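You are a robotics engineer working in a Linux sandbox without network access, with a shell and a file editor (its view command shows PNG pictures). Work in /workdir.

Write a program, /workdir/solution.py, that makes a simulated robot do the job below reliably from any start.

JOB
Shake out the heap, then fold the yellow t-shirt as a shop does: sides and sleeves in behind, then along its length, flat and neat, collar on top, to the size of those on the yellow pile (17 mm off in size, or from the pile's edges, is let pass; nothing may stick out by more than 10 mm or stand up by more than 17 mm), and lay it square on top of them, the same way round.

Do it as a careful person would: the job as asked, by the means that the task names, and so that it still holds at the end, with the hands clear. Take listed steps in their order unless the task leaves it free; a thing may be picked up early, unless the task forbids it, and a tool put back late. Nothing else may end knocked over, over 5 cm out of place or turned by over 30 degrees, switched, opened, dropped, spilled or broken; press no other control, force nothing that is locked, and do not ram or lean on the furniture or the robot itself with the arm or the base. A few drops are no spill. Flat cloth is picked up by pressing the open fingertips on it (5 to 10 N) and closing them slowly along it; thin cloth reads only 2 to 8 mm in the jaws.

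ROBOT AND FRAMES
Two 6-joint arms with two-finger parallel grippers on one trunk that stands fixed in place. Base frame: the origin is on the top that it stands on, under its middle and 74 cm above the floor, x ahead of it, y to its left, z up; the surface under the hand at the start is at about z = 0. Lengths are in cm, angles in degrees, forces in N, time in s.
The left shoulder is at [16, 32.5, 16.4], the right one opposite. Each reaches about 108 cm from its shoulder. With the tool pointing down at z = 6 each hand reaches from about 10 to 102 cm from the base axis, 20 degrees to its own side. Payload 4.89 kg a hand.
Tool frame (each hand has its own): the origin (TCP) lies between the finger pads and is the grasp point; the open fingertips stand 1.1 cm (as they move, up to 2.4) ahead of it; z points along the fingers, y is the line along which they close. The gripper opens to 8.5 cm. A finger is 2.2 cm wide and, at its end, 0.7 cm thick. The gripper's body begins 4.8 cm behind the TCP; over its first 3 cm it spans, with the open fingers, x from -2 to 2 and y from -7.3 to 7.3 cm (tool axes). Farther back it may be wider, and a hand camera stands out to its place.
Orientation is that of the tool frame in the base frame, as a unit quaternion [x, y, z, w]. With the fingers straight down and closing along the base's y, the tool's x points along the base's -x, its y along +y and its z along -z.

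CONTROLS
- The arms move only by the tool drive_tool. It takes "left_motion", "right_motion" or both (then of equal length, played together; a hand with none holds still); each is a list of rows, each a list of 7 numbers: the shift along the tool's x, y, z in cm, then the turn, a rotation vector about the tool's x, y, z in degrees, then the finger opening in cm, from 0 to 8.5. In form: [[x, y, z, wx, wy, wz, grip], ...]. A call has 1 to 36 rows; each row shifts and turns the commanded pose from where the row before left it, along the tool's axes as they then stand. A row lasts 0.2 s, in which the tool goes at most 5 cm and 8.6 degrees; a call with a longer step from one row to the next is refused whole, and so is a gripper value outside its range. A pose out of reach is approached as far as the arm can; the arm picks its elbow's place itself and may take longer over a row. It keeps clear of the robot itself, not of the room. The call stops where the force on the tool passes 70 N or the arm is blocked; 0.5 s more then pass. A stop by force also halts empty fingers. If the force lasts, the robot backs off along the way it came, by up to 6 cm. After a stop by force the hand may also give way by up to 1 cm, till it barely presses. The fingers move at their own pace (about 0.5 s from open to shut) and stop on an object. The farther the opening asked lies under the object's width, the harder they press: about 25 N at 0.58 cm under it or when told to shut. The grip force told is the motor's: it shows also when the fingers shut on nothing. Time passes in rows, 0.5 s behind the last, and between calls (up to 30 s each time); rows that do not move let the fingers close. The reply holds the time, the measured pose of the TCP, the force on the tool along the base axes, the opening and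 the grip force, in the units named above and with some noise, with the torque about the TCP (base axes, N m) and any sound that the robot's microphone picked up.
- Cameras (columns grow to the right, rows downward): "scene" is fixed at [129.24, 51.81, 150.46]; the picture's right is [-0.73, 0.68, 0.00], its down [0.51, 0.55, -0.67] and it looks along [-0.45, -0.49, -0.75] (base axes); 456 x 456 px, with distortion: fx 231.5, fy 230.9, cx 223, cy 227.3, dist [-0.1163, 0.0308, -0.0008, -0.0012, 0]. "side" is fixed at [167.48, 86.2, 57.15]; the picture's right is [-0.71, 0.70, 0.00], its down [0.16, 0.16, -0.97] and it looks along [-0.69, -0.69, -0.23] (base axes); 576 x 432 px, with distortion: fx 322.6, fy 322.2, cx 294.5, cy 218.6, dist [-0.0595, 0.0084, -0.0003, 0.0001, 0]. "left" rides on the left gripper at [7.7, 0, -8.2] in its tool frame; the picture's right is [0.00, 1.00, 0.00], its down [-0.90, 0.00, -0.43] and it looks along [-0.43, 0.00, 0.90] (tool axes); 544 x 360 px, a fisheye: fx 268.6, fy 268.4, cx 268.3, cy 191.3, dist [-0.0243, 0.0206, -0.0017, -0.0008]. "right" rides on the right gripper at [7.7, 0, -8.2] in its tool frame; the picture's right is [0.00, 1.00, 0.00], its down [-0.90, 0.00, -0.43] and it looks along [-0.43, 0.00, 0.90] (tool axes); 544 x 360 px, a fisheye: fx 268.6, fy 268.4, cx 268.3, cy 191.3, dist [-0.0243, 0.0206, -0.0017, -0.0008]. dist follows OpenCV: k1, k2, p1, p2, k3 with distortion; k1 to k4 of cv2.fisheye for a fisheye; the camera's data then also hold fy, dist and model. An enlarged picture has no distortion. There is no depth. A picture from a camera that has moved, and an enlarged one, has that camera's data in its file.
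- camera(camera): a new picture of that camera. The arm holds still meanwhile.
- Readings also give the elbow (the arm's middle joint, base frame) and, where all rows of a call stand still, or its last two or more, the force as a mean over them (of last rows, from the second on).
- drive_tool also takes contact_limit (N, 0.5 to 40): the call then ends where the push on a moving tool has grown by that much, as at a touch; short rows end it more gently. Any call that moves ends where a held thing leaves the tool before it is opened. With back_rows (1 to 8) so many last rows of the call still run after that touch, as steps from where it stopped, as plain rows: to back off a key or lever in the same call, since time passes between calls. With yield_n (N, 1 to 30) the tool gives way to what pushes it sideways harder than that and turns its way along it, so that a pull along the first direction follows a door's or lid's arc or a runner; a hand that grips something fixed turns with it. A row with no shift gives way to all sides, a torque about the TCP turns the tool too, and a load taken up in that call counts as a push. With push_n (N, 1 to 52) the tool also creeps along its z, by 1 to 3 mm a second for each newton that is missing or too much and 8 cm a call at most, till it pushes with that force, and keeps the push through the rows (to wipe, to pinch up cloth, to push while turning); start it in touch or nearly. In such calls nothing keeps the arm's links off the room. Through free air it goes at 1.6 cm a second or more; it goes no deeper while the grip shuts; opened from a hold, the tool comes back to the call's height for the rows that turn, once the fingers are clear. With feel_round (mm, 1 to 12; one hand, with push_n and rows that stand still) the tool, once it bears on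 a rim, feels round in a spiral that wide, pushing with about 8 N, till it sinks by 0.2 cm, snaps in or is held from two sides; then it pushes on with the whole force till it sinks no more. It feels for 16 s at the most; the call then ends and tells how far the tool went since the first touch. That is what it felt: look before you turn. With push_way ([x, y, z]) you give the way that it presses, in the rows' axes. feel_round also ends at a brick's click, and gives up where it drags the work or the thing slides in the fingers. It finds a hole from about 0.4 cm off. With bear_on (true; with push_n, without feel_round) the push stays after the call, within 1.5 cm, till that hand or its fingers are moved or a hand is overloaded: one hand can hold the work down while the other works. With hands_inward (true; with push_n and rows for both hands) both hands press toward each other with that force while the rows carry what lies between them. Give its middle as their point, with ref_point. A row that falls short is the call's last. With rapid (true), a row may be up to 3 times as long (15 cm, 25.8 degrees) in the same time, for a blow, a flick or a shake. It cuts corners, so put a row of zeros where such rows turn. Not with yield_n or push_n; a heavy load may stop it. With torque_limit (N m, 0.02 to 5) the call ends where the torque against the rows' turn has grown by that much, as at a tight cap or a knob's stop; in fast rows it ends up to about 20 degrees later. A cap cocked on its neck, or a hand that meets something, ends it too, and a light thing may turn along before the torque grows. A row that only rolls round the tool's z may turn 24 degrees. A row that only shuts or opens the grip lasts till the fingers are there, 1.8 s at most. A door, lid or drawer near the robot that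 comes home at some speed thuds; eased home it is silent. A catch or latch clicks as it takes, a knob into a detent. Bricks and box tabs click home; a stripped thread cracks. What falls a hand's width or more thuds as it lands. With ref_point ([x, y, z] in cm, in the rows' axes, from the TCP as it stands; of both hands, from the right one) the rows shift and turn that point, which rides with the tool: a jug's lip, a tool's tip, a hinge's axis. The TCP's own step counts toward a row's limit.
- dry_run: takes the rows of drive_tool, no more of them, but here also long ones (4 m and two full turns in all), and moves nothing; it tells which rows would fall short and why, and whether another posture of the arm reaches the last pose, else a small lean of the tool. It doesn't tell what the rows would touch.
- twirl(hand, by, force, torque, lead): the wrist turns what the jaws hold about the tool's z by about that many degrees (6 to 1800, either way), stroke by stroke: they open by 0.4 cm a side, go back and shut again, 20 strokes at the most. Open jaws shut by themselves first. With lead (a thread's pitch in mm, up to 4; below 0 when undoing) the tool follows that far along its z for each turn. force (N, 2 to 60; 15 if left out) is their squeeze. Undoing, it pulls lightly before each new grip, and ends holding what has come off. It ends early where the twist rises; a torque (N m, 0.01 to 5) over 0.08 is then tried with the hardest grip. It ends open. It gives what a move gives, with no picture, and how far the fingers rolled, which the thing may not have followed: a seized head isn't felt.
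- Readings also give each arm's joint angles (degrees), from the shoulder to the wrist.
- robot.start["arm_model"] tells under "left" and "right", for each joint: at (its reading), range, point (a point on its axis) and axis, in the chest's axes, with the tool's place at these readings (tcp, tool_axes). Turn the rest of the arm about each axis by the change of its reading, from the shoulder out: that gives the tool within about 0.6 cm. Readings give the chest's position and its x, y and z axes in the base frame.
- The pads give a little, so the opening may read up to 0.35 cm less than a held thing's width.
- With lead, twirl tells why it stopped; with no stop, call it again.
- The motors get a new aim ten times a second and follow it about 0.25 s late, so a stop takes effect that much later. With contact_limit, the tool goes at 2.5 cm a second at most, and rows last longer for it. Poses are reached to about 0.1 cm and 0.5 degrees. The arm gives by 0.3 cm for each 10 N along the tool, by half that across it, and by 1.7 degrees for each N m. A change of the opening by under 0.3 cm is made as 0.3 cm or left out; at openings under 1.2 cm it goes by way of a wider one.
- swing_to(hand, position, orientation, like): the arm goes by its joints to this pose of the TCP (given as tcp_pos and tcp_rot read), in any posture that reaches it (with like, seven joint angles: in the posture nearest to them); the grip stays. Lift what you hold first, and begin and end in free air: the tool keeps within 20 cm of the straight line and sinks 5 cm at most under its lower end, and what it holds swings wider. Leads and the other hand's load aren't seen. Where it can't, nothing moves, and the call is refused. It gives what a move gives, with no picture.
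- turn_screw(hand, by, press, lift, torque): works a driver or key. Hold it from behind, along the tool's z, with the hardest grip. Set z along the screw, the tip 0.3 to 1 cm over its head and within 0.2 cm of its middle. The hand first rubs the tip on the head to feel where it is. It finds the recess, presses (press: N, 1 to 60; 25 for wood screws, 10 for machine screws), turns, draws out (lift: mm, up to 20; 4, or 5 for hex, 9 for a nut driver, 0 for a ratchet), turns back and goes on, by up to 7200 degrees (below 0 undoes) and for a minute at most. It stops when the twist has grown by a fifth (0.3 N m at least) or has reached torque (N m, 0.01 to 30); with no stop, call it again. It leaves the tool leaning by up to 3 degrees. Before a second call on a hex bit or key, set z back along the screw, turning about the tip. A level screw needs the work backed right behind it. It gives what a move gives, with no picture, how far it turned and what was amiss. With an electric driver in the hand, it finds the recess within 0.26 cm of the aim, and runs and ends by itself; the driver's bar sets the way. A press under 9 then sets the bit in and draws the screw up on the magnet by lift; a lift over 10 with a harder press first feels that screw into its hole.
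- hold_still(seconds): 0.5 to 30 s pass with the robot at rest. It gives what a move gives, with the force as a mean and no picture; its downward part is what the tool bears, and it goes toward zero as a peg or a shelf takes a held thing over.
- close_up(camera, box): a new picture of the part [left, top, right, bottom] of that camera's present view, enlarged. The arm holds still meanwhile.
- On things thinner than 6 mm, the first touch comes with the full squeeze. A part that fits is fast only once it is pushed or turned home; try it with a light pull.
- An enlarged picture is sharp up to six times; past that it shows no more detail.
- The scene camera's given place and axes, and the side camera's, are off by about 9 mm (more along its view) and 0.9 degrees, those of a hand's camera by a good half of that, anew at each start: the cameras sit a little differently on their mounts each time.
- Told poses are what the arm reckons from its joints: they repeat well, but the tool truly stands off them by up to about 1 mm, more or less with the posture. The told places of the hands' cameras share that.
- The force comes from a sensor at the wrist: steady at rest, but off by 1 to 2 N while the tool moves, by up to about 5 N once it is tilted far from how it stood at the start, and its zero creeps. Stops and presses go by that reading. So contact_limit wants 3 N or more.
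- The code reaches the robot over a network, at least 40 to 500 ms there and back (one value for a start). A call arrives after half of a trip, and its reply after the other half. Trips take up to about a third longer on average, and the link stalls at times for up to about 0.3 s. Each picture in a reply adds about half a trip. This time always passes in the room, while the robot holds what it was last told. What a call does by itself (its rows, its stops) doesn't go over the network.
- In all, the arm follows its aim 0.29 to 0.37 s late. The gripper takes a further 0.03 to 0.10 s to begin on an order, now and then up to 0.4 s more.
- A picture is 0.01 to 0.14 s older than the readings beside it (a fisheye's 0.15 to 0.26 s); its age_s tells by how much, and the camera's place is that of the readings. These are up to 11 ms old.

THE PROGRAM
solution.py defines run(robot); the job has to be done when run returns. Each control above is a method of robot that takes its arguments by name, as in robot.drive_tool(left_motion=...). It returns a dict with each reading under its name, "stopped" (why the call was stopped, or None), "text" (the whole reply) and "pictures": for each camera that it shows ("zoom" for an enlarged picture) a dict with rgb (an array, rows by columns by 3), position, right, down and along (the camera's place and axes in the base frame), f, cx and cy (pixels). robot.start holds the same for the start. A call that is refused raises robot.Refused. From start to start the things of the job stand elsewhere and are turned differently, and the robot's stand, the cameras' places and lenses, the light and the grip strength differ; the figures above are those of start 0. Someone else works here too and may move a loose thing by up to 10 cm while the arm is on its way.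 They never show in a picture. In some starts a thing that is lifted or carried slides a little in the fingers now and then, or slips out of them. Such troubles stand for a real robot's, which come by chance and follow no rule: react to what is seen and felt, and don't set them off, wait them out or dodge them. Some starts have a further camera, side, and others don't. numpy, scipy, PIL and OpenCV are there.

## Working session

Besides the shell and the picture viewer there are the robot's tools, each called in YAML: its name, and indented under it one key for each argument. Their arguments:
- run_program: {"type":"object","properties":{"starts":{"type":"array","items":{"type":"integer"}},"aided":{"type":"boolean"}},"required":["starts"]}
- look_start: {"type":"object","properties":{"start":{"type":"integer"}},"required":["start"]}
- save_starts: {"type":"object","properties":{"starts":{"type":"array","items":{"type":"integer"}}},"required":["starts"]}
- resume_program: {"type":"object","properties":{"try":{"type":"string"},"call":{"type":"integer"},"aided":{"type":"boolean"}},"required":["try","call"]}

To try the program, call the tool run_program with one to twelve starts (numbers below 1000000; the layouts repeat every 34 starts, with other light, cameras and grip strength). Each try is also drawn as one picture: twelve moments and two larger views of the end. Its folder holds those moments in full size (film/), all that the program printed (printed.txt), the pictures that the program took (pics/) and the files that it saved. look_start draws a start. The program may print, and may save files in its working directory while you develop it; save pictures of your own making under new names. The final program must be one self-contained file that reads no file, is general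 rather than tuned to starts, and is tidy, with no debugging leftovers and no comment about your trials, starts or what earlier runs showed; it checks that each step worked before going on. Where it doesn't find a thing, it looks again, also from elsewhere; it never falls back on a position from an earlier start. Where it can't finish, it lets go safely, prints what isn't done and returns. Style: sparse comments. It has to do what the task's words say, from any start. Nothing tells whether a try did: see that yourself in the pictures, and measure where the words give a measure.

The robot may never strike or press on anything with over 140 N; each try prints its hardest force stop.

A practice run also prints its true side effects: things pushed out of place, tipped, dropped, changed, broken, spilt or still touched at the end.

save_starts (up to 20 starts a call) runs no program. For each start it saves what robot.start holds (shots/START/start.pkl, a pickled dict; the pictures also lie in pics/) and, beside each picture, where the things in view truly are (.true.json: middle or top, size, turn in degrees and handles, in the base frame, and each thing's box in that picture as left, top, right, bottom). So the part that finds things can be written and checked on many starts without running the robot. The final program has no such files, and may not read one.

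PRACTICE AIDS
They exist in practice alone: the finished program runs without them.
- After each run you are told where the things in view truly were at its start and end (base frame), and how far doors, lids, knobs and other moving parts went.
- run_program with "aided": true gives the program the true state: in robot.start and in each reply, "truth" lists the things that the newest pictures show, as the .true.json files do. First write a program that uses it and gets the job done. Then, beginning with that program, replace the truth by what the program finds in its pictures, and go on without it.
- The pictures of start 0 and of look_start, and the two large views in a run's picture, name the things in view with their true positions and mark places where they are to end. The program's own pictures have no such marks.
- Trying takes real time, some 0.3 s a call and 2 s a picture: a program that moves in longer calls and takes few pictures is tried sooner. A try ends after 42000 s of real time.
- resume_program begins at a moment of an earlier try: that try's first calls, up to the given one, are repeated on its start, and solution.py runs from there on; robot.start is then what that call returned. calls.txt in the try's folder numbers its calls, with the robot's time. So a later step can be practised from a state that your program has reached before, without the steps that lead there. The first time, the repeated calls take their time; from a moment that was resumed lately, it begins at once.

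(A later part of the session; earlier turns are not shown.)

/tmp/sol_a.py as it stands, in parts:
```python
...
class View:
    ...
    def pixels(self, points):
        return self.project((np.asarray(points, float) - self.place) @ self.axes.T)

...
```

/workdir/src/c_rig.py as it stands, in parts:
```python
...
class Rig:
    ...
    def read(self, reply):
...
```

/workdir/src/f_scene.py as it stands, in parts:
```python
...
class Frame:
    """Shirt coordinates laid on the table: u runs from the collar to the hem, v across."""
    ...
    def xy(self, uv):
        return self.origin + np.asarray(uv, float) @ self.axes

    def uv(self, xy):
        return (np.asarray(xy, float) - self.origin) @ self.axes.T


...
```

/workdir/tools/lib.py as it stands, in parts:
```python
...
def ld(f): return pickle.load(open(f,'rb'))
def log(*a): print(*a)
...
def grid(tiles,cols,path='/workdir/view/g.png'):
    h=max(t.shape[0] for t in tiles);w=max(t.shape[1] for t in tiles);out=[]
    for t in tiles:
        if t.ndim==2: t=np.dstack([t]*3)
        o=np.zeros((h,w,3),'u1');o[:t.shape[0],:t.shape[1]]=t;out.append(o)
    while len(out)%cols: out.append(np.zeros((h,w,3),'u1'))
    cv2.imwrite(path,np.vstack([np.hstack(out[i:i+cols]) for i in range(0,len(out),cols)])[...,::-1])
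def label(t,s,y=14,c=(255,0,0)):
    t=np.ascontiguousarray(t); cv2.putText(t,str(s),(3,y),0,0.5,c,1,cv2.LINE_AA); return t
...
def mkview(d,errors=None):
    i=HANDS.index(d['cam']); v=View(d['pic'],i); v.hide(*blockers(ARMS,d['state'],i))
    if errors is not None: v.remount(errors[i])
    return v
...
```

View /workdir/view/g.png

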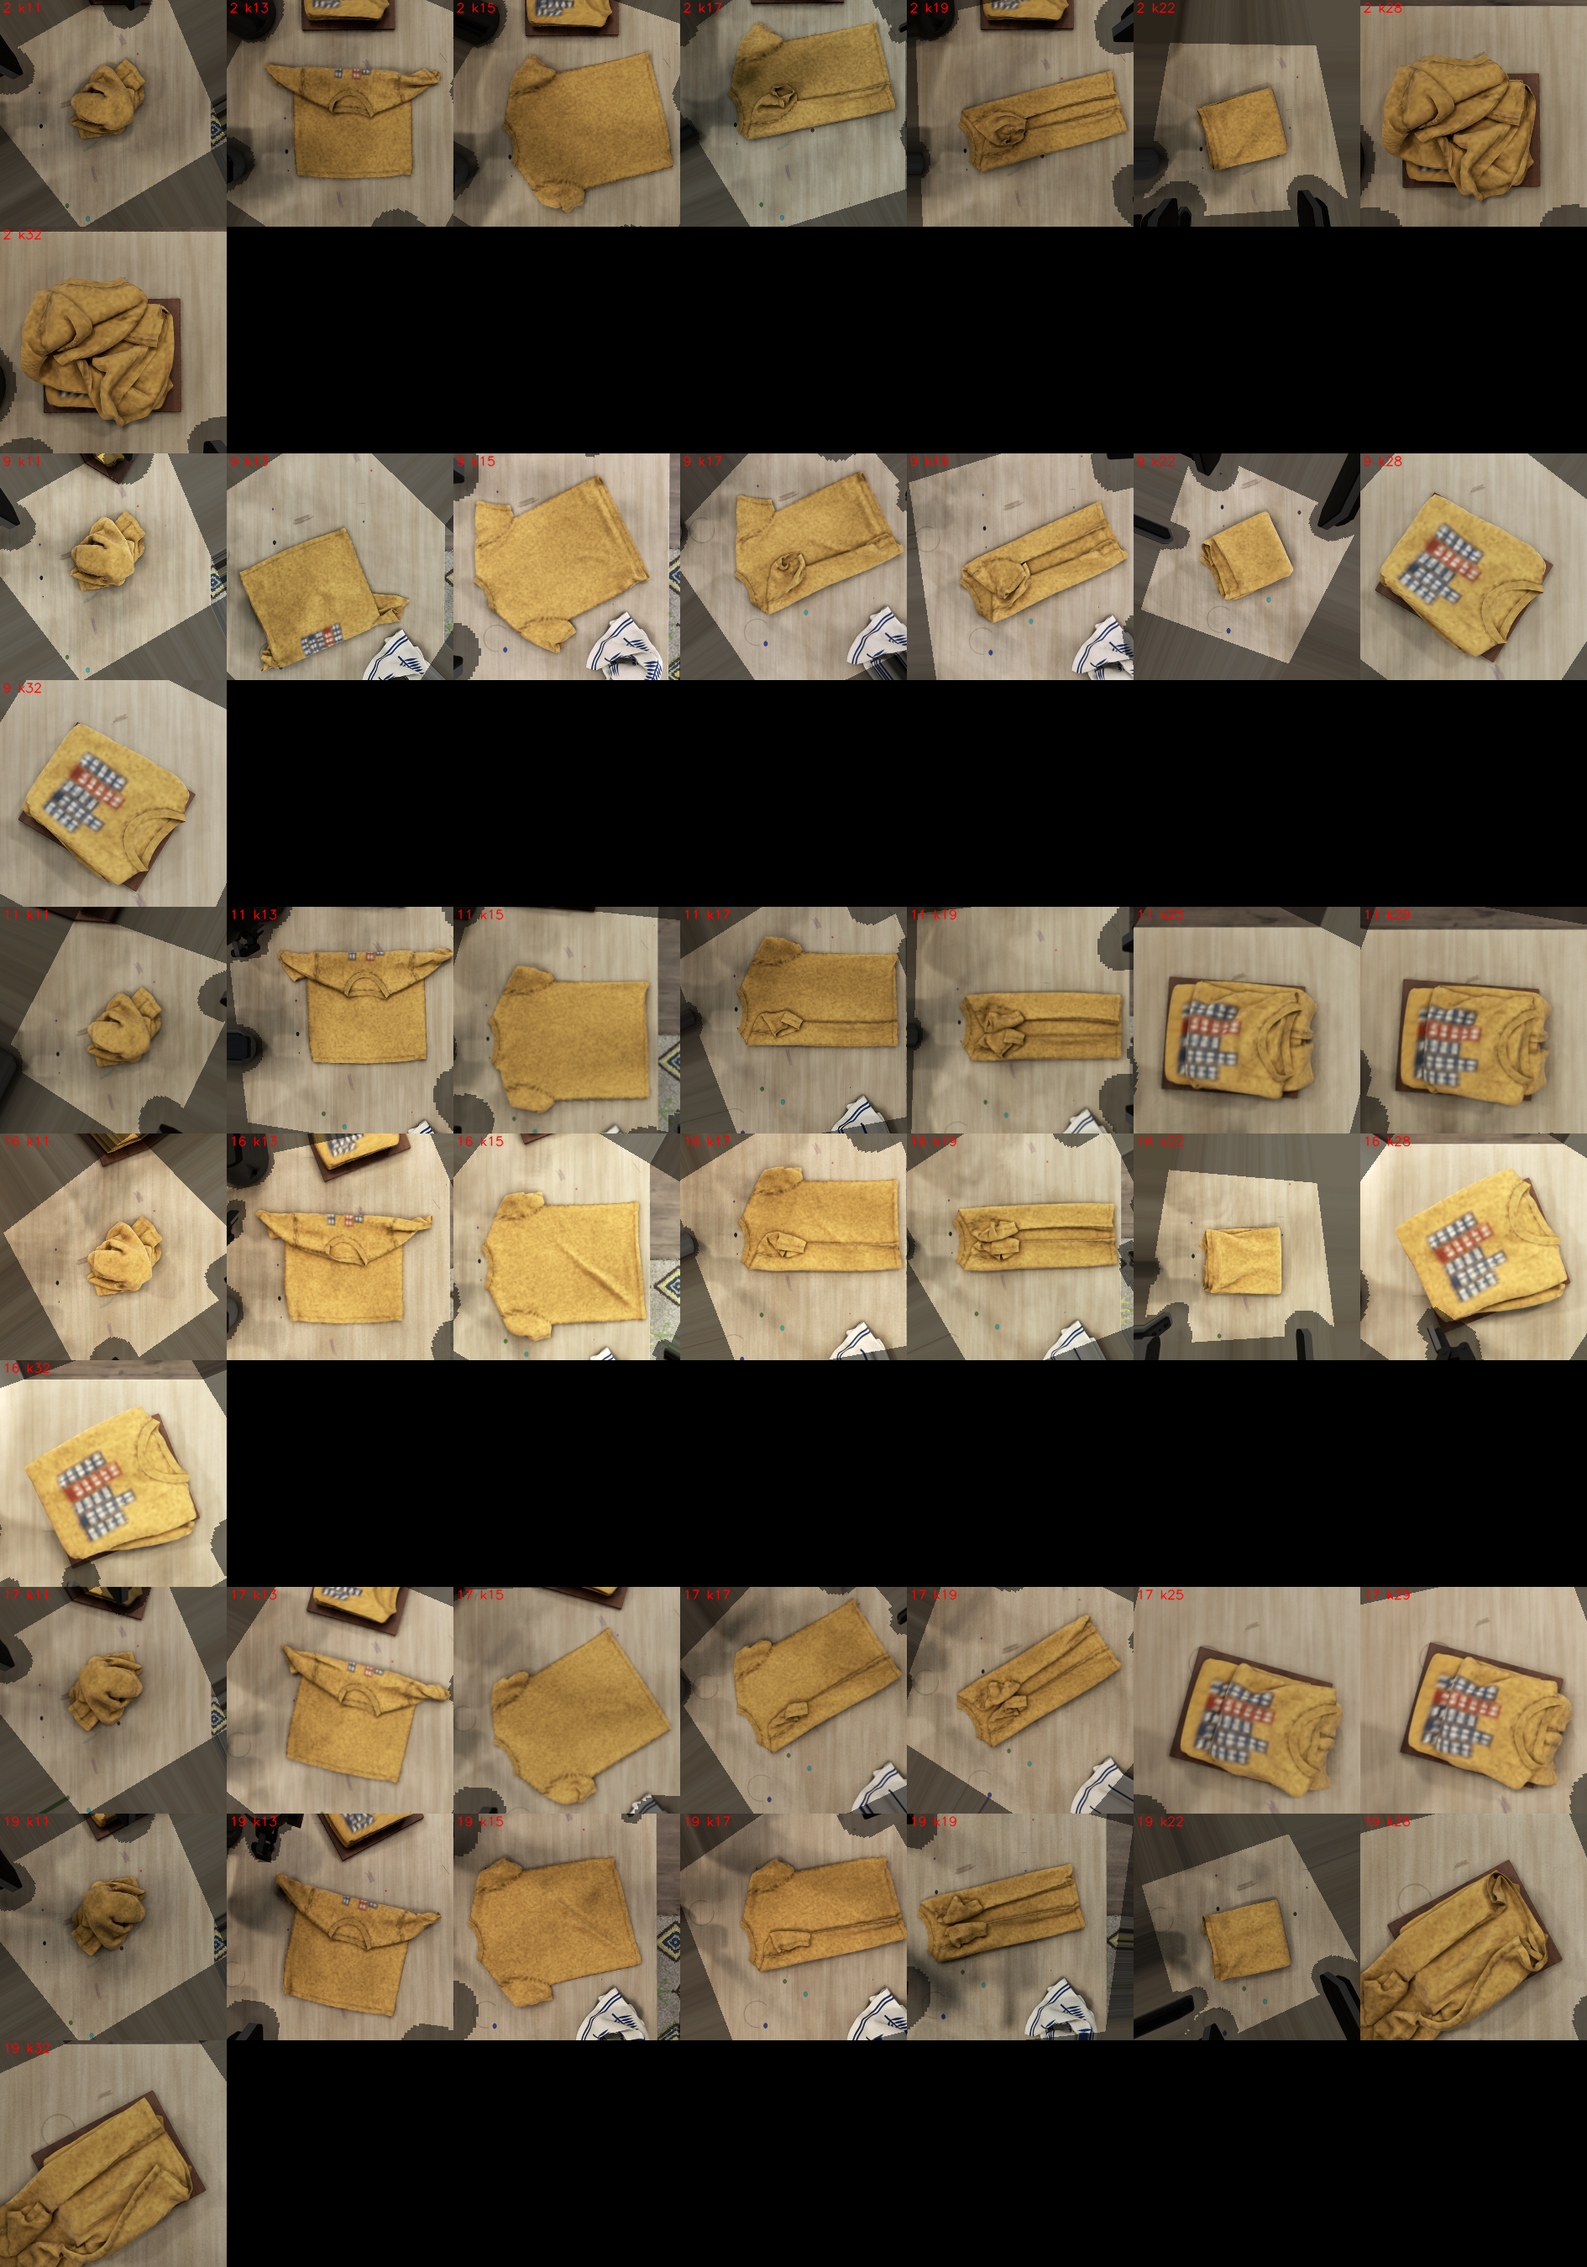

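```bash
cd /workdir; for s in 9 16; do echo "== $s"; grep -n "" runs/013_start$s/log.txt | sed -n '/hem fold/,$p' | cut -c1-260; tail -22 runs/013_start$s/calls.txt | cut -c1-200; done; cat tools/lib.py; cat exp/cam2.py | cut -c1-300
```

```text
== 9
79:hem fold 2.7 [[[63.6, 4.0, 2.4, -115.3, 4.3, 9.0, 0.0], [57.5, -9.0, 2.4, 64.7, -4.3, -9.0, 0.0]]] [[30.0, 19.9, 4.6, -115.3, -0.3, 11.2, 0.0], [23.1, 7.2, 4.4, 64.7, -26.9, 1.6, 0.0]]
80:press [1.9 3.6] t=221.2 real=3460 l:[63.62, 4.08, 2.79] F[-0.2, 0.8, 2.1] w2.72 r:[57.49, -8.94, 2.9] F[-1.3, -0.1, 3.3] w2.72 stopped in row 2 (right hand): the force on the tool changed by as much as was asked; the commanded pose now lies on the row's lin
81:press [4.5 5.7] t=222.4 real=3496 l:[63.63, 4.08, 2.76] F[-0.5, 0.5, 4.7] w2.72 r:[57.51, -8.99, 2.86] F[-1.1, 0.9, 5.4] w2.72 
82:pinched t=224.3 real=3549 l:[63.66, 4.07, 2.82] F[-0.2, -1.3, 6.9] w0.36 r:[57.5, -9.0, 2.9] F[-0.2, 0.9, 6.0] w0.25 
83:moved t=228.9 real=3756 l:[29.93, 19.85, 4.58] F[0.7, -0.2, 0.6] w0.36 r:[23.13, 7.16, 4.32] F[-0.3, -0.2, 0.4] w0.25 
84:released t=232.1 real=3830 l:[27.49, 20.94, 10.61] F[-0.2, -0.1, 0.0] w2.49 r:[20.98, 8.54, 10.41] F[-0.8, -1.2, -0.5] w2.49 
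85:    21 hemfold [[25.7, 16.1, 0.9], [23.6, 12.0, 0.9], [33.2, 14.8, 2.1], [33.0, 9.0, 1.5]] [23.6, 14.8, 0.2] 0.26 4.2 real=3836
86:    22 shirt [[25.7, 16.1, 0.9], [23.6, 12.0, 0.9], [33.2, 14.8, 2.1], [33.0, 9.0, 1.5]] [23.6, 14.8, 0.2] 0.26 4.2 real=3846
87:    23 shirt [[25.7, 16.1, 0.9], [23.6, 12.0, 0.9], [33.2, 14.8, 2.1], [33.0, 9.0, 1.5]] [23.6, 14.8, 0.2] 0.26 4.2 real=3861
88:shape [33.3 10.3] area 376 cut 0.0 red []
89:box [23.5 15. ] [334.5  21.3  18.3]
90:    24 pile [[25.7, 16.1, 0.9], [23.6, 12.0, 0.9], [33.2, 14.8, 2.1], [33.0, 9.0, 1.5]] [23.6, 14.8, 0.2] 0.26 4.2 real=3870
91:    25 pile [[25.7, 16.1, 0.9], [23.6, 12.0, 0.9], [33.2, 14.8, 2.1], [33.0, 9.0, 1.5]] [23.6, 14.8, 0.2] 0.26 4.2 real=3880
92:as_pile 4.251009929052088 0.08197773160645738 0.9228558913734879 (22.360557556152344, 18.412864685058594) [([39.8, -48.4], np.float64(28.8)), ([51.4, -39.1], np.float64(17.8))] 0.0
93:pile [ 42.25 -45.1 ] [213.32  22.76  18.84   4.85   2.82]
94:stack [23.5 15. ] [334.5  21.3  18.3] 19.2 [[[44.7, 13.2, 2.6, -115.5, 0.0, -0.0, 0.0], [38.3, -0.3, 2.6, 64.5, -4.3, -9.0, 0.0]]] [[31.5, -43.2, 8.9, -56.7, 14.0, 15.2, 0.0], [39.3, -55.8, 9.1, 123.3, 13.8, -2.9, 0.0]]
95:press [4.3 4. ] t=259.4 real=3956 l:[44.86, 13.1, 3.2] F[-0.7, 1.5, 4.4] w3.53 r:[38.4, -0.25, 3.17] F[-1.3, -1.2, 3.8] w3.47 stopped in row 2 (left hand): the force on the tool changed by as much as was asked; the commanded pose now lies on the row's line,
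96:pinched t=261.3 real=4015 l:[44.81, 13.11, 3.28] F[0.3, -0.5, 6.4] w0.73 r:[38.43, -0.23, 3.3] F[-0.2, 0.9, 6.6] w0.84 
97:moved t=267.4 real=4190 l:[52.53, -28.9, 27.85] F[0.3, -0.1, -0.4] w0.31 r:[60.95, -41.63, 27.94] F[0.3, -0.3, 0.4] w0.73 
98:    26 hang [[52.9, -32.4, 7.3], [57.4, -39.6, 7.4], [53.8, -33.2, 11.5], [58.1, -37.2, 13.5]] [58.8, -34.8, 4.0] 0.1 27.4 real=4202
99:moved t=271.7 real=4302 l:[31.79, -43.27, 8.96] F[1.2, 0.8, 2.5] w0.31 r:[39.26, -55.68, 9.08] F[1.4, 0.0, 0.1] w0.76 
100:    27 laid [[45.6, -35.6, 5.2], [51.4, -43.8, 5.4], [43.5, -39.8, 5.4], [46.2, -44.7, 6.3]] [52.4, -38.7, 5.1] 0.28 8.7 real=4317
101:released t=275.5 real=4410 l:[29.4, -44.57, 13.97] F[0.4, 0.6, -0.2] w1.65 r:[36.98, -57.03, 14.31] F[0.8, -0.1, 1.4] w1.65 
102:    28 final [[45.6, -35.8, 5.4], [51.2, -44.2, 5.4], [43.4, -40.1, 5.4], [45.8, -45.0, 6.3]] [51.5, -39.0, 5.1] 0.3 8.2 real=4425
103:    29 final [[45.6, -35.8, 5.4], [51.2, -44.2, 5.4], [43.4, -40.1, 5.4], [45.8, -45.0, 6.3]] [51.5, -39.0, 5.1] 0.3 8.2 real=4434
104:    30 end [[45.6, -35.8, 5.4], [51.2, -44.2, 5.4], [43.4, -40.1, 5.4], [45.8, -45.0, 6.3]] [51.5, -39.0, 5.1] 0.3 8.2 real=4437
105:patted t=292.4 real=4506 l:[31.58, -43.18, 8.54] F[0.9, 0.6, 3.4] w4.0 r:[39.36, -55.81, 8.38] F[0.4, 0.4, 4.3] w4.09 stopped in row 2 (left hand): the force on the tool changed by as much as was asked; the commanded pose now lies on the row's line, as far
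106:    32 final [[45.6, -35.8, 5.3], [51.2, -44.2, 5.4], [43.3, -40.1, 5.4], [45.8, -45.1, 6.2]] [51.2, -39.1, 5.1] 0.3 8.2 real=4549
107:    33 final [[45.6, -35.8, 5.3], [51.2, -44.2, 5.4], [43.3, -40.1, 5.4], [45.8, -45.1, 6.2]] [51.2, -39.1, 5.1] 0.3 8.2 real=4556
108:    34 patted [[45.6, -35.8, 5.3], [51.2, -44.2, 5.4], [43.3, -40.1, 5.4], [45.8, -45.1, 6.2]] [51.2, -39.1, 5.1] 0.3 8.2 real=4558
80 248.8 s close_up
81 255.7 s drive_tool
82 259.4 s drive_tool
83 261.3 s drive_tool
84 267.4 s drive_tool
85 267.9 s close_up
86 271.7 s drive_tool
87 272.1 s close_up
88 275.5 s drive_tool
89 280.1 s drive_tool
90 280.4 s close_up
91 283.3 s drive_tool
92 283.7 s close_up
93 284.3 s close_up
94 288.3 s drive_tool
95 292.4 s drive_tool
96 293.9 s drive_tool
97 299.0 s drive_tool
98 299.4 s close_up
99 302.1 s drive_tool
100 302.5 s close_up
101 303.1 s close_up
== 16
78:hem fold 0.9 [[[60.8, 3.4, 2.4, -92.1, 0.4, 10.0, 0.0], [60.3, -10.2, 2.4, 87.9, -0.4, -10.0, 0.0]]] [[21.8, 4.8, 4.4, -92.1, -24.6, 10.9, 0.0], [21.3, -8.6, 4.4, 87.9, -25.2, -4.1, 0.0]]
79:press [7.5 9.2] t=209.1 real=3270 l:[60.88, 3.45, 2.82] F[-1.9, -0.9, 6.9] w2.8 r:[60.37, -10.23, 2.8] F[0.1, -1.3, 9.8] w2.84 
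80:pinched t=210.7 real=3408 l:[60.88, 3.42, 2.86] F[-1.5, -0.9, 8.0] w0.41 r:[60.38, -10.21, 2.87] F[0.3, 1.1, 9.8] w0.43 
81:moved t=215.2 real=3610 l:[21.7, 4.77, 4.24] F[0.0, 0.1, 0.2] w0.36 r:[21.23, -8.61, 4.15] F[0.2, -0.7, 2.2] w0.36 
82:released t=218.8 real=3714 l:[17.85, 5.19, 9.48] F[-1.4, -0.3, -1.3] w1.36 r:[17.06, -8.42, 9.48] F[0.0, -0.7, 1.5] w1.4 
83:    21 hemfold [[19.8, -0.8, 0.5], [20.4, -5.3, 0.4], [30.5, -5.0, 1.1], [30.9, 1.3, 1.0]] [20.0, -1.9, 0.2] 0.25 4.2 real=3718
84:    22 shirt [[19.8, -0.8, 0.5], [20.4, -5.3, 0.4], [30.5, -5.0, 1.1], [30.9, 1.3, 1.0]] [20.0, -1.9, 0.2] 0.25 4.2 real=3731
85:    23 shirt [[19.8, -0.8, 0.5], [20.4, -5.3, 0.4], [30.5, -5.0, 1.1], [30.9, 1.3, 1.0]] [20.0, -1.9, 0.2] 0.25 4.2 real=3740
86:shape [30.1 -2.1] area 369 cut 0.0 red []
87:box [19.2 -2.1] [359.8  21.3  17.6]
88:    24 pile [[19.8, -0.8, 0.5], [20.4, -5.3, 0.4], [30.5, -5.0, 1.1], [30.9, 1.3, 1.0]] [20.0, -1.9, 0.2] 0.25 4.2 real=3752
89:    25 pile [[19.8, -0.8, 0.5], [20.4, -5.3, 0.4], [30.5, -5.0, 1.1], [30.9, 1.3, 1.0]] [20.0, -1.9, 0.2] 0.25 4.2 real=3765
90:as_pile 4.499112981779035 0.1646149531006813 0.9253964577469146 (18.498502731323242, 22.252016067504883) [([32.7, -49.4], np.float64(30.8)), ([46.9, -53.9], np.float64(16.7))] 0.0
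91:pile [ 36.86 -49.53] [159.99  22.63  18.98   5.1    2.76]
92:stack [19.2 -2.1] [359.8  21.3  17.6] 18.0 [[[39.2, 5.0, 2.6, -90.2, 0.0, 10.0, 0.0], [39.2, -9.2, 2.6, 89.8, -0.0, -10.0, 0.0]]] [[31.0, -38.9, 9.1, -110.0, 2.6, 36.3, 0.0], [26.9, -51.8, 8.9, 70.0, 13.3, 21.8, 0.0]]
93:press [3.9 3.9] t=241.0 real=3835 l:[39.23, 4.93, 3.14] F[-0.6, 1.1, 3.3] w3.56 r:[39.29, -9.27, 3.18] F[1.1, -1.2, 4.5] w3.56 stopped in row 2 (right hand): the force on the tool changed by as much as was asked; the commanded pose now lies on the row's lin
94:press [4.6 5.2] t=242.1 real=3864 l:[39.21, 4.98, 3.12] F[-0.1, 0.2, 4.0] w3.56 r:[39.28, -9.28, 3.15] F[1.5, -1.2, 5.8] w3.56 
95:pinched t=244.3 real=3944 l:[39.2, 4.94, 3.19] F[-1.0, -0.1, 7.6] w0.69 r:[39.29, -9.22, 3.22] F[0.4, 0.6, 8.5] w0.69 
96:moved t=251.1 real=4130 l:[54.63, -47.34, 27.19] F[-2.0, -0.7, -4.5] w0.2 r:[50.61, -62.05, 28.41] F[1.0, 0.3, 0.1] w0.64 
97:    26 hang [[54.6, -46.8, 5.7], [50.4, -59.3, 7.3], [51.4, -59.2, 15.0], [56.4, -50.9, 13.5]] [54.1, -56.1, 5.0] 0.1 27.9 real=4138
98:moved t=255.1 real=4271 l:[31.06, -38.97, 8.95] F[-0.7, -1.4, -3.7] w0.2 r:[27.02, -51.8, 8.92] F[3.3, 1.2, 1.6] w0.64 
99:    27 laid [[50.1, -43.9, 5.4], [42.0, -59.4, 5.9], [36.1, -55.3, 7.0], [42.7, -46.1, 6.9]] [46.6, -56.7, 4.8] 0.29 9.0 real=4282
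100:released t=259.3 real=4390 l:[29.34, -38.09, 14.34] F[-0.8, 0.6, -4.0] w1.48 r:[24.12, -50.66, 14.06] F[1.8, 1.3, -1.7] w1.55 
101:    28 final [[50.1, -44.0, 5.4], [41.8, -59.6, 5.8], [36.0, -55.4, 7.0], [42.7, -46.2, 6.9]] [46.4, -57.0, 4.9] 0.31 8.9 real=4402
102:    29 final [[50.1, -44.0, 5.4], [41.8, -59.6, 5.8], [36.0, -55.4, 7.0], [42.7, -46.2, 6.9]] [46.4, -57.0, 4.9] 0.31 8.9 real=4409
103:    30 end [[50.1, -44.0, 5.4], [41.8, -59.6, 5.8], [36.0, -55.4, 7.0], [42.7, -46.2, 6.9]] [46.4, -57.0, 4.9] 0.31 8.9 real=4411
104:patted t=272.6 real=4464 l:[31.01, -38.96, 8.03] F[-1.5, -0.2, -2.9] w4.07 r:[27.11, -51.86, 8.35] F[1.0, 1.2, 3.7] w4.05 stopped in row 2 (right hand): the force on the tool changed by as much as was asked; the commanded pose now lies on the row's line, a
105:    32 final [[50.1, -43.9, 5.4], [41.8, -59.6, 5.8], [35.9, -55.4, 6.9], [42.7, -46.2, 6.9]] [46.3, -56.9, 4.9] 0.32 8.7 real=4503
106:    33 final [[50.1, -43.9, 5.4], [41.8, -59.6, 5.8], [35.9, -55.4, 6.9], [42.7, -46.2, 6.9]] [46.3, -56.9, 4.9] 0.32 8.7 real=4518
107:    34 patted [[50.1, -43.9, 5.4], [41.8, -59.6, 5.8], [35.9, -55.4, 6.9], [42.7, -46.2, 6.9]] [46.3, -56.9, 4.9] 0.32 8.7 real=4519
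80 237.5 s drive_tool
81 241.0 s drive_tool
82 242.1 s drive_tool
83 244.3 s drive_tool
84 251.1 s drive_tool
85 251.3 s close_up
86 255.1 s drive_tool
87 255.3 s close_up
88 259.3 s drive_tool
89 263.1 s drive_tool
90 263.4 s close_up
91 265.7 s drive_tool
92 265.9 s close_up
93 266.3 s close_up
94 268.6 s drive_tool
95 272.6 s drive_tool
96 273.9 s drive_tool
97 276.6 s drive_tool
98 276.8 s close_up
99 280.8 s drive_tool
100 281.1 s close_up
101 281.4 s close_up
import glob,pickle,re,sys,os,json,time
for _f in sorted(glob.glob('/workdir/src/[a-y]_*.py')): exec(compile(open(_f).read(),_f,'exec'))
def ld(f): return pickle.load(open(f,'rb'))
def log(*a): print(*a)
def keep(*a): pass
np.set_printoptions(linewidth=200,suppress=True,precision=2)
def grid(tiles,cols,path='/workdir/view/g.png'):
    h=max(t.shape[0] for t in tiles);w=max(t.shape[1] for t in tiles);out=[]
    for t in tiles:
        if t.ndim==2: t=np.dstack([t]*3)
        o=np.zeros((h,w,3),'u1');o[:t.shape[0],:t.shape[1]]=t;out.append(o)
    while len(out)%cols: out.append(np.zeros((h,w,3),'u1'))
    cv2.imwrite(path,np.vstack([np.hstack(out[i:i+cols]) for i in range(0,len(out),cols)])[...,::-1])
def label(t,s,y=14,c=(255,0,0)):
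    t=np.ascontiguousarray(t); cv2.putText(t,str(s),(3,y),0,0.5,c,1,cv2.LINE_AA); return t
class Stub:
    def __init__(s,state): s.state=state; s.arms=ARMS
ARMS=[Arm(ld('/workdir/shots/2/start.pkl'),h) for h in HANDS]
def mkview(d,errors=None):
    i=HANDS.index(d['cam']); v=View(d['pic'],i); v.hide(*blockers(ARMS,d['state'],i))
    if errors is not None: v.remount(errors[i])
    return v
SURVEYS=[0,1,2,9,12,15,17,18,20,27,28,32]
def survey(s): 
    D=[dict(ld(f),cam='left' if 'left' in f else 'right') for f in sorted(glob.glob(f'/workdir/runs/006_start{s}/k*t[0-3].pkl'))]
    return [mkview(d) for d in D],{t['name']+str(t['centre'][2]>3 and 'folded' in t['name']):t for d in D for t in d['truth']}
if os.path.exists('/workdir/view/g.png'): os.remove('/workdir/view/g.png')
def draw(S,V,z=0.3,half=32,px=320):
    g=Grid(S.centre,half,2*half/px); im=V.flat(g,z)[0].copy()
    for c,ar in S.reds: cv2.circle(im,tuple(int(x) for x in g.cells(c)),int((ar/3.14)**.5/g.cell),(0,0,255),1)
    cv2.polylines(im,[g.cells(S.rim).round().astype('i4')],True,(0,130,0)); return g,im
CAMDATA={'scene': {'position': [-61.28, -163.11, 75.25], 'right': [0.988, -0.1543, 0.0], 'down': [-0.0493, -0.3159, -0.9475], 'along': [0.1462, 0.9362, -0.3197], 'f': 208.9, 'cx': 223.0, 'cy': 227.3, 'fy': 208.4, 'dist': [-0.1163, 0.0308, -0.0008, -0.0012, 0.0], 'model': 'radial', 'age_s': 0.053, 's
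CAMS.update({k:dict(p,rgb=np.zeros(p['shape'],'u1')) for k,p in CAMDATA.items()})
MODEL={'arm_model': {'left': {'at': [26.11, 18.06, 0.0, 75.32, 93.4, 90.01, 26.14], 'range': [[-170.0, 170.0], [-95.0, 112.0], [0.0, 0.0], [2.0, 164.0], [-66.0, 273.0], [-170.0, 170.0], [-175.0, 175.0]], 'point': [[6.0, 42.0, 0.0], [-0.07, 29.61, 0.0], [-0.07, 29.61, 0.0], [17.52, 35.57, 40.41], [52
```

```bash
cd /workdir; cat > /tmp/v.py <<'E'
exec(open('/workdir/tools/lib.py').read())
T=[]
for s in (9,16):
    for f in sorted(glob.glob(f'runs/013_start{s}/k*side-*.pkl'))[:4]:
        im=ld(f)['pic']['rgb']; T.append(label(cv2.resize(im,(480,480)),f'{s} '+f.split('side-')[1][:-4]))
grid(T,4)
E
python /tmp/v.py
```

```text
(no output)
```

View /workdir/view/g.png

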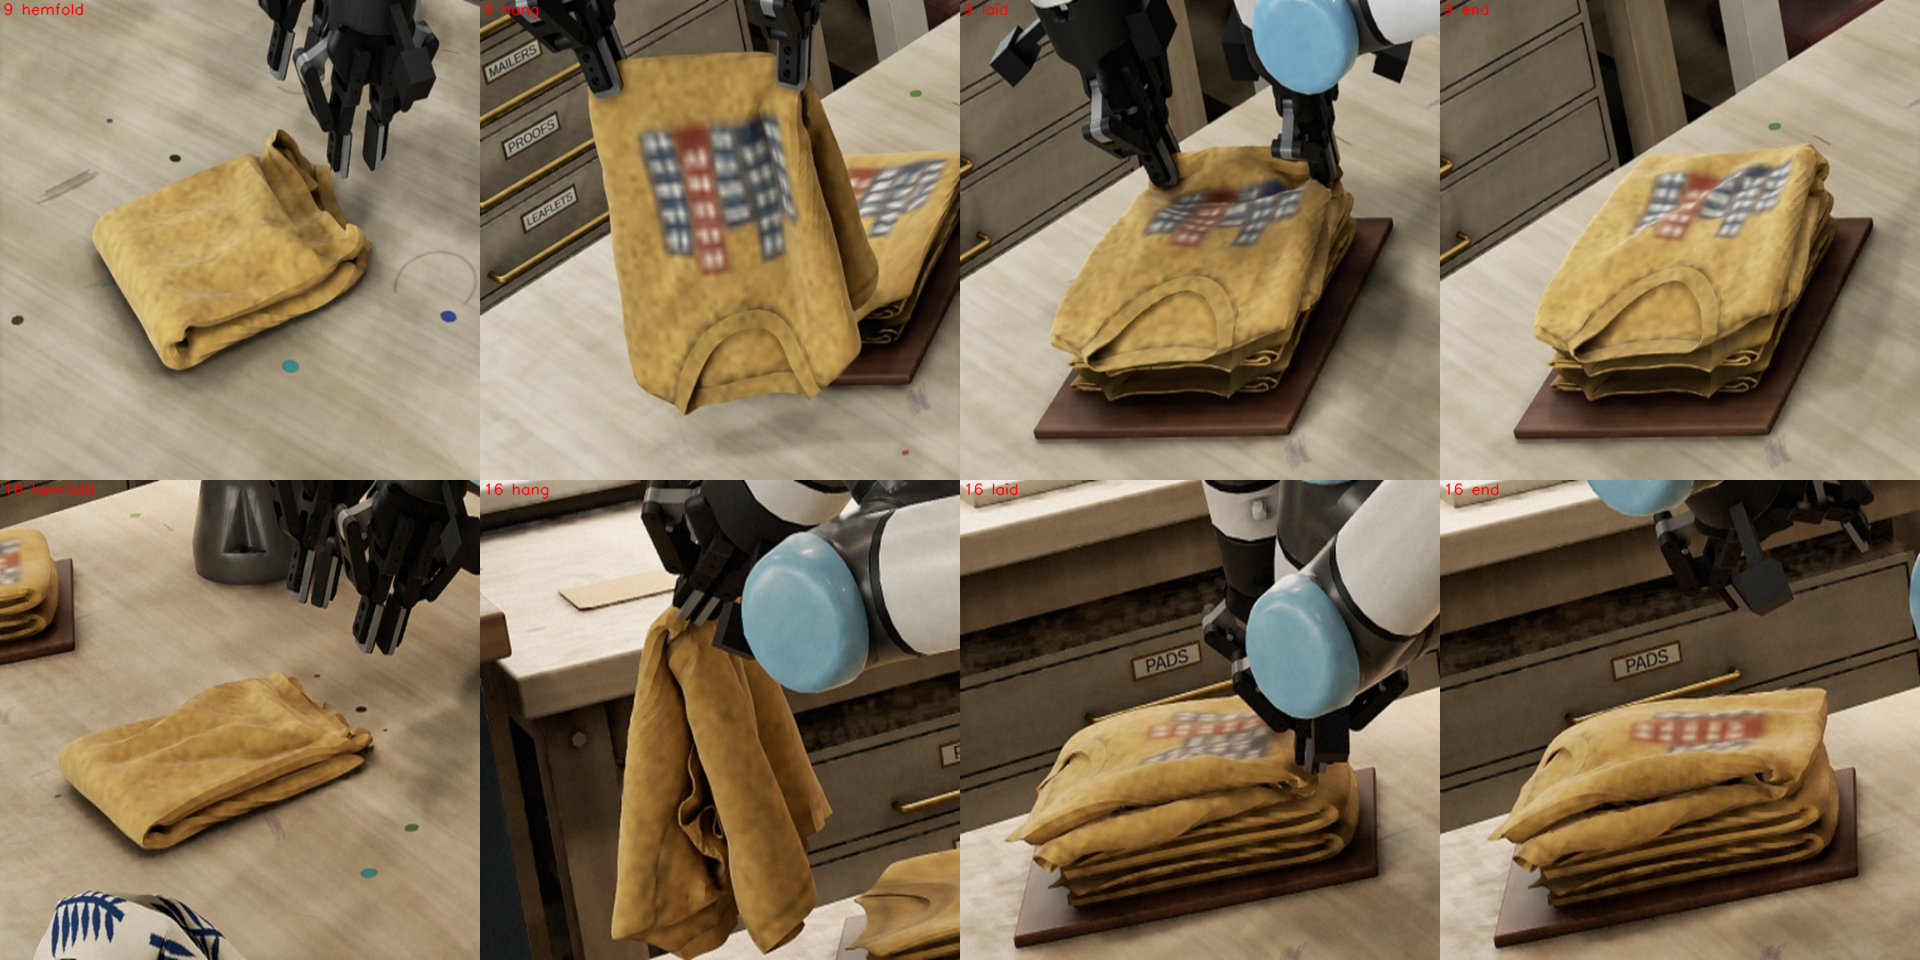

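```bash
cd /workdir; cat > /tmp/v.py <<'E'
exec(open('/workdir/tools/lib.py').read())
T=[]
for k in (15,19):
  for s in (9,16,17,19,2):
    L=[l for l in open(f'runs/013_start{s}/log.txt') if l.startswith('side 1 frame')][0]
    m=re.match(r'side 1 frame \[\s*(\S+)\s+(\S+?)\s*\] (\S+)',L); F=Frame((float(m[1]),float(m[2])),float(m[3]))
    d=ld(glob.glob(f'runs/013_start{s}/k{k:03d}_*.pkl')[0]); v=mkview(d,d['errors'])
    px=0.075; u,w=np.meshgrid(np.arange(-2,26,px),np.arange(-26,26,px) if k==15 else np.arange(-13,13,px))
    P=np.dstack([F.xy(np.dstack([u,w])),0*u+.5]); im=cv2.remap(v.rgb,v.pixels(P).astype('f4'),None,cv2.INTER_CUBIC)
    t=[t for t in d['truth'] if t['name']=='yellow t-shirt'][0]
    for c in t['own_corners'][2:]:
        q=F.uv(c[:2]); cv2.circle(im,(int((q[0]+2)/px),int((q[1]-w.min())/px)),5,(0,0,255),1)
    T.append(label(im,f"{s} top {t['top_z']}"))
cv2.imwrite('view/g.png',np.vstack([np.hstack(T[:5]),np.hstack(T[5:])])[...,::-1])
E
python /tmp/v.py
```

```text
(no output)
```

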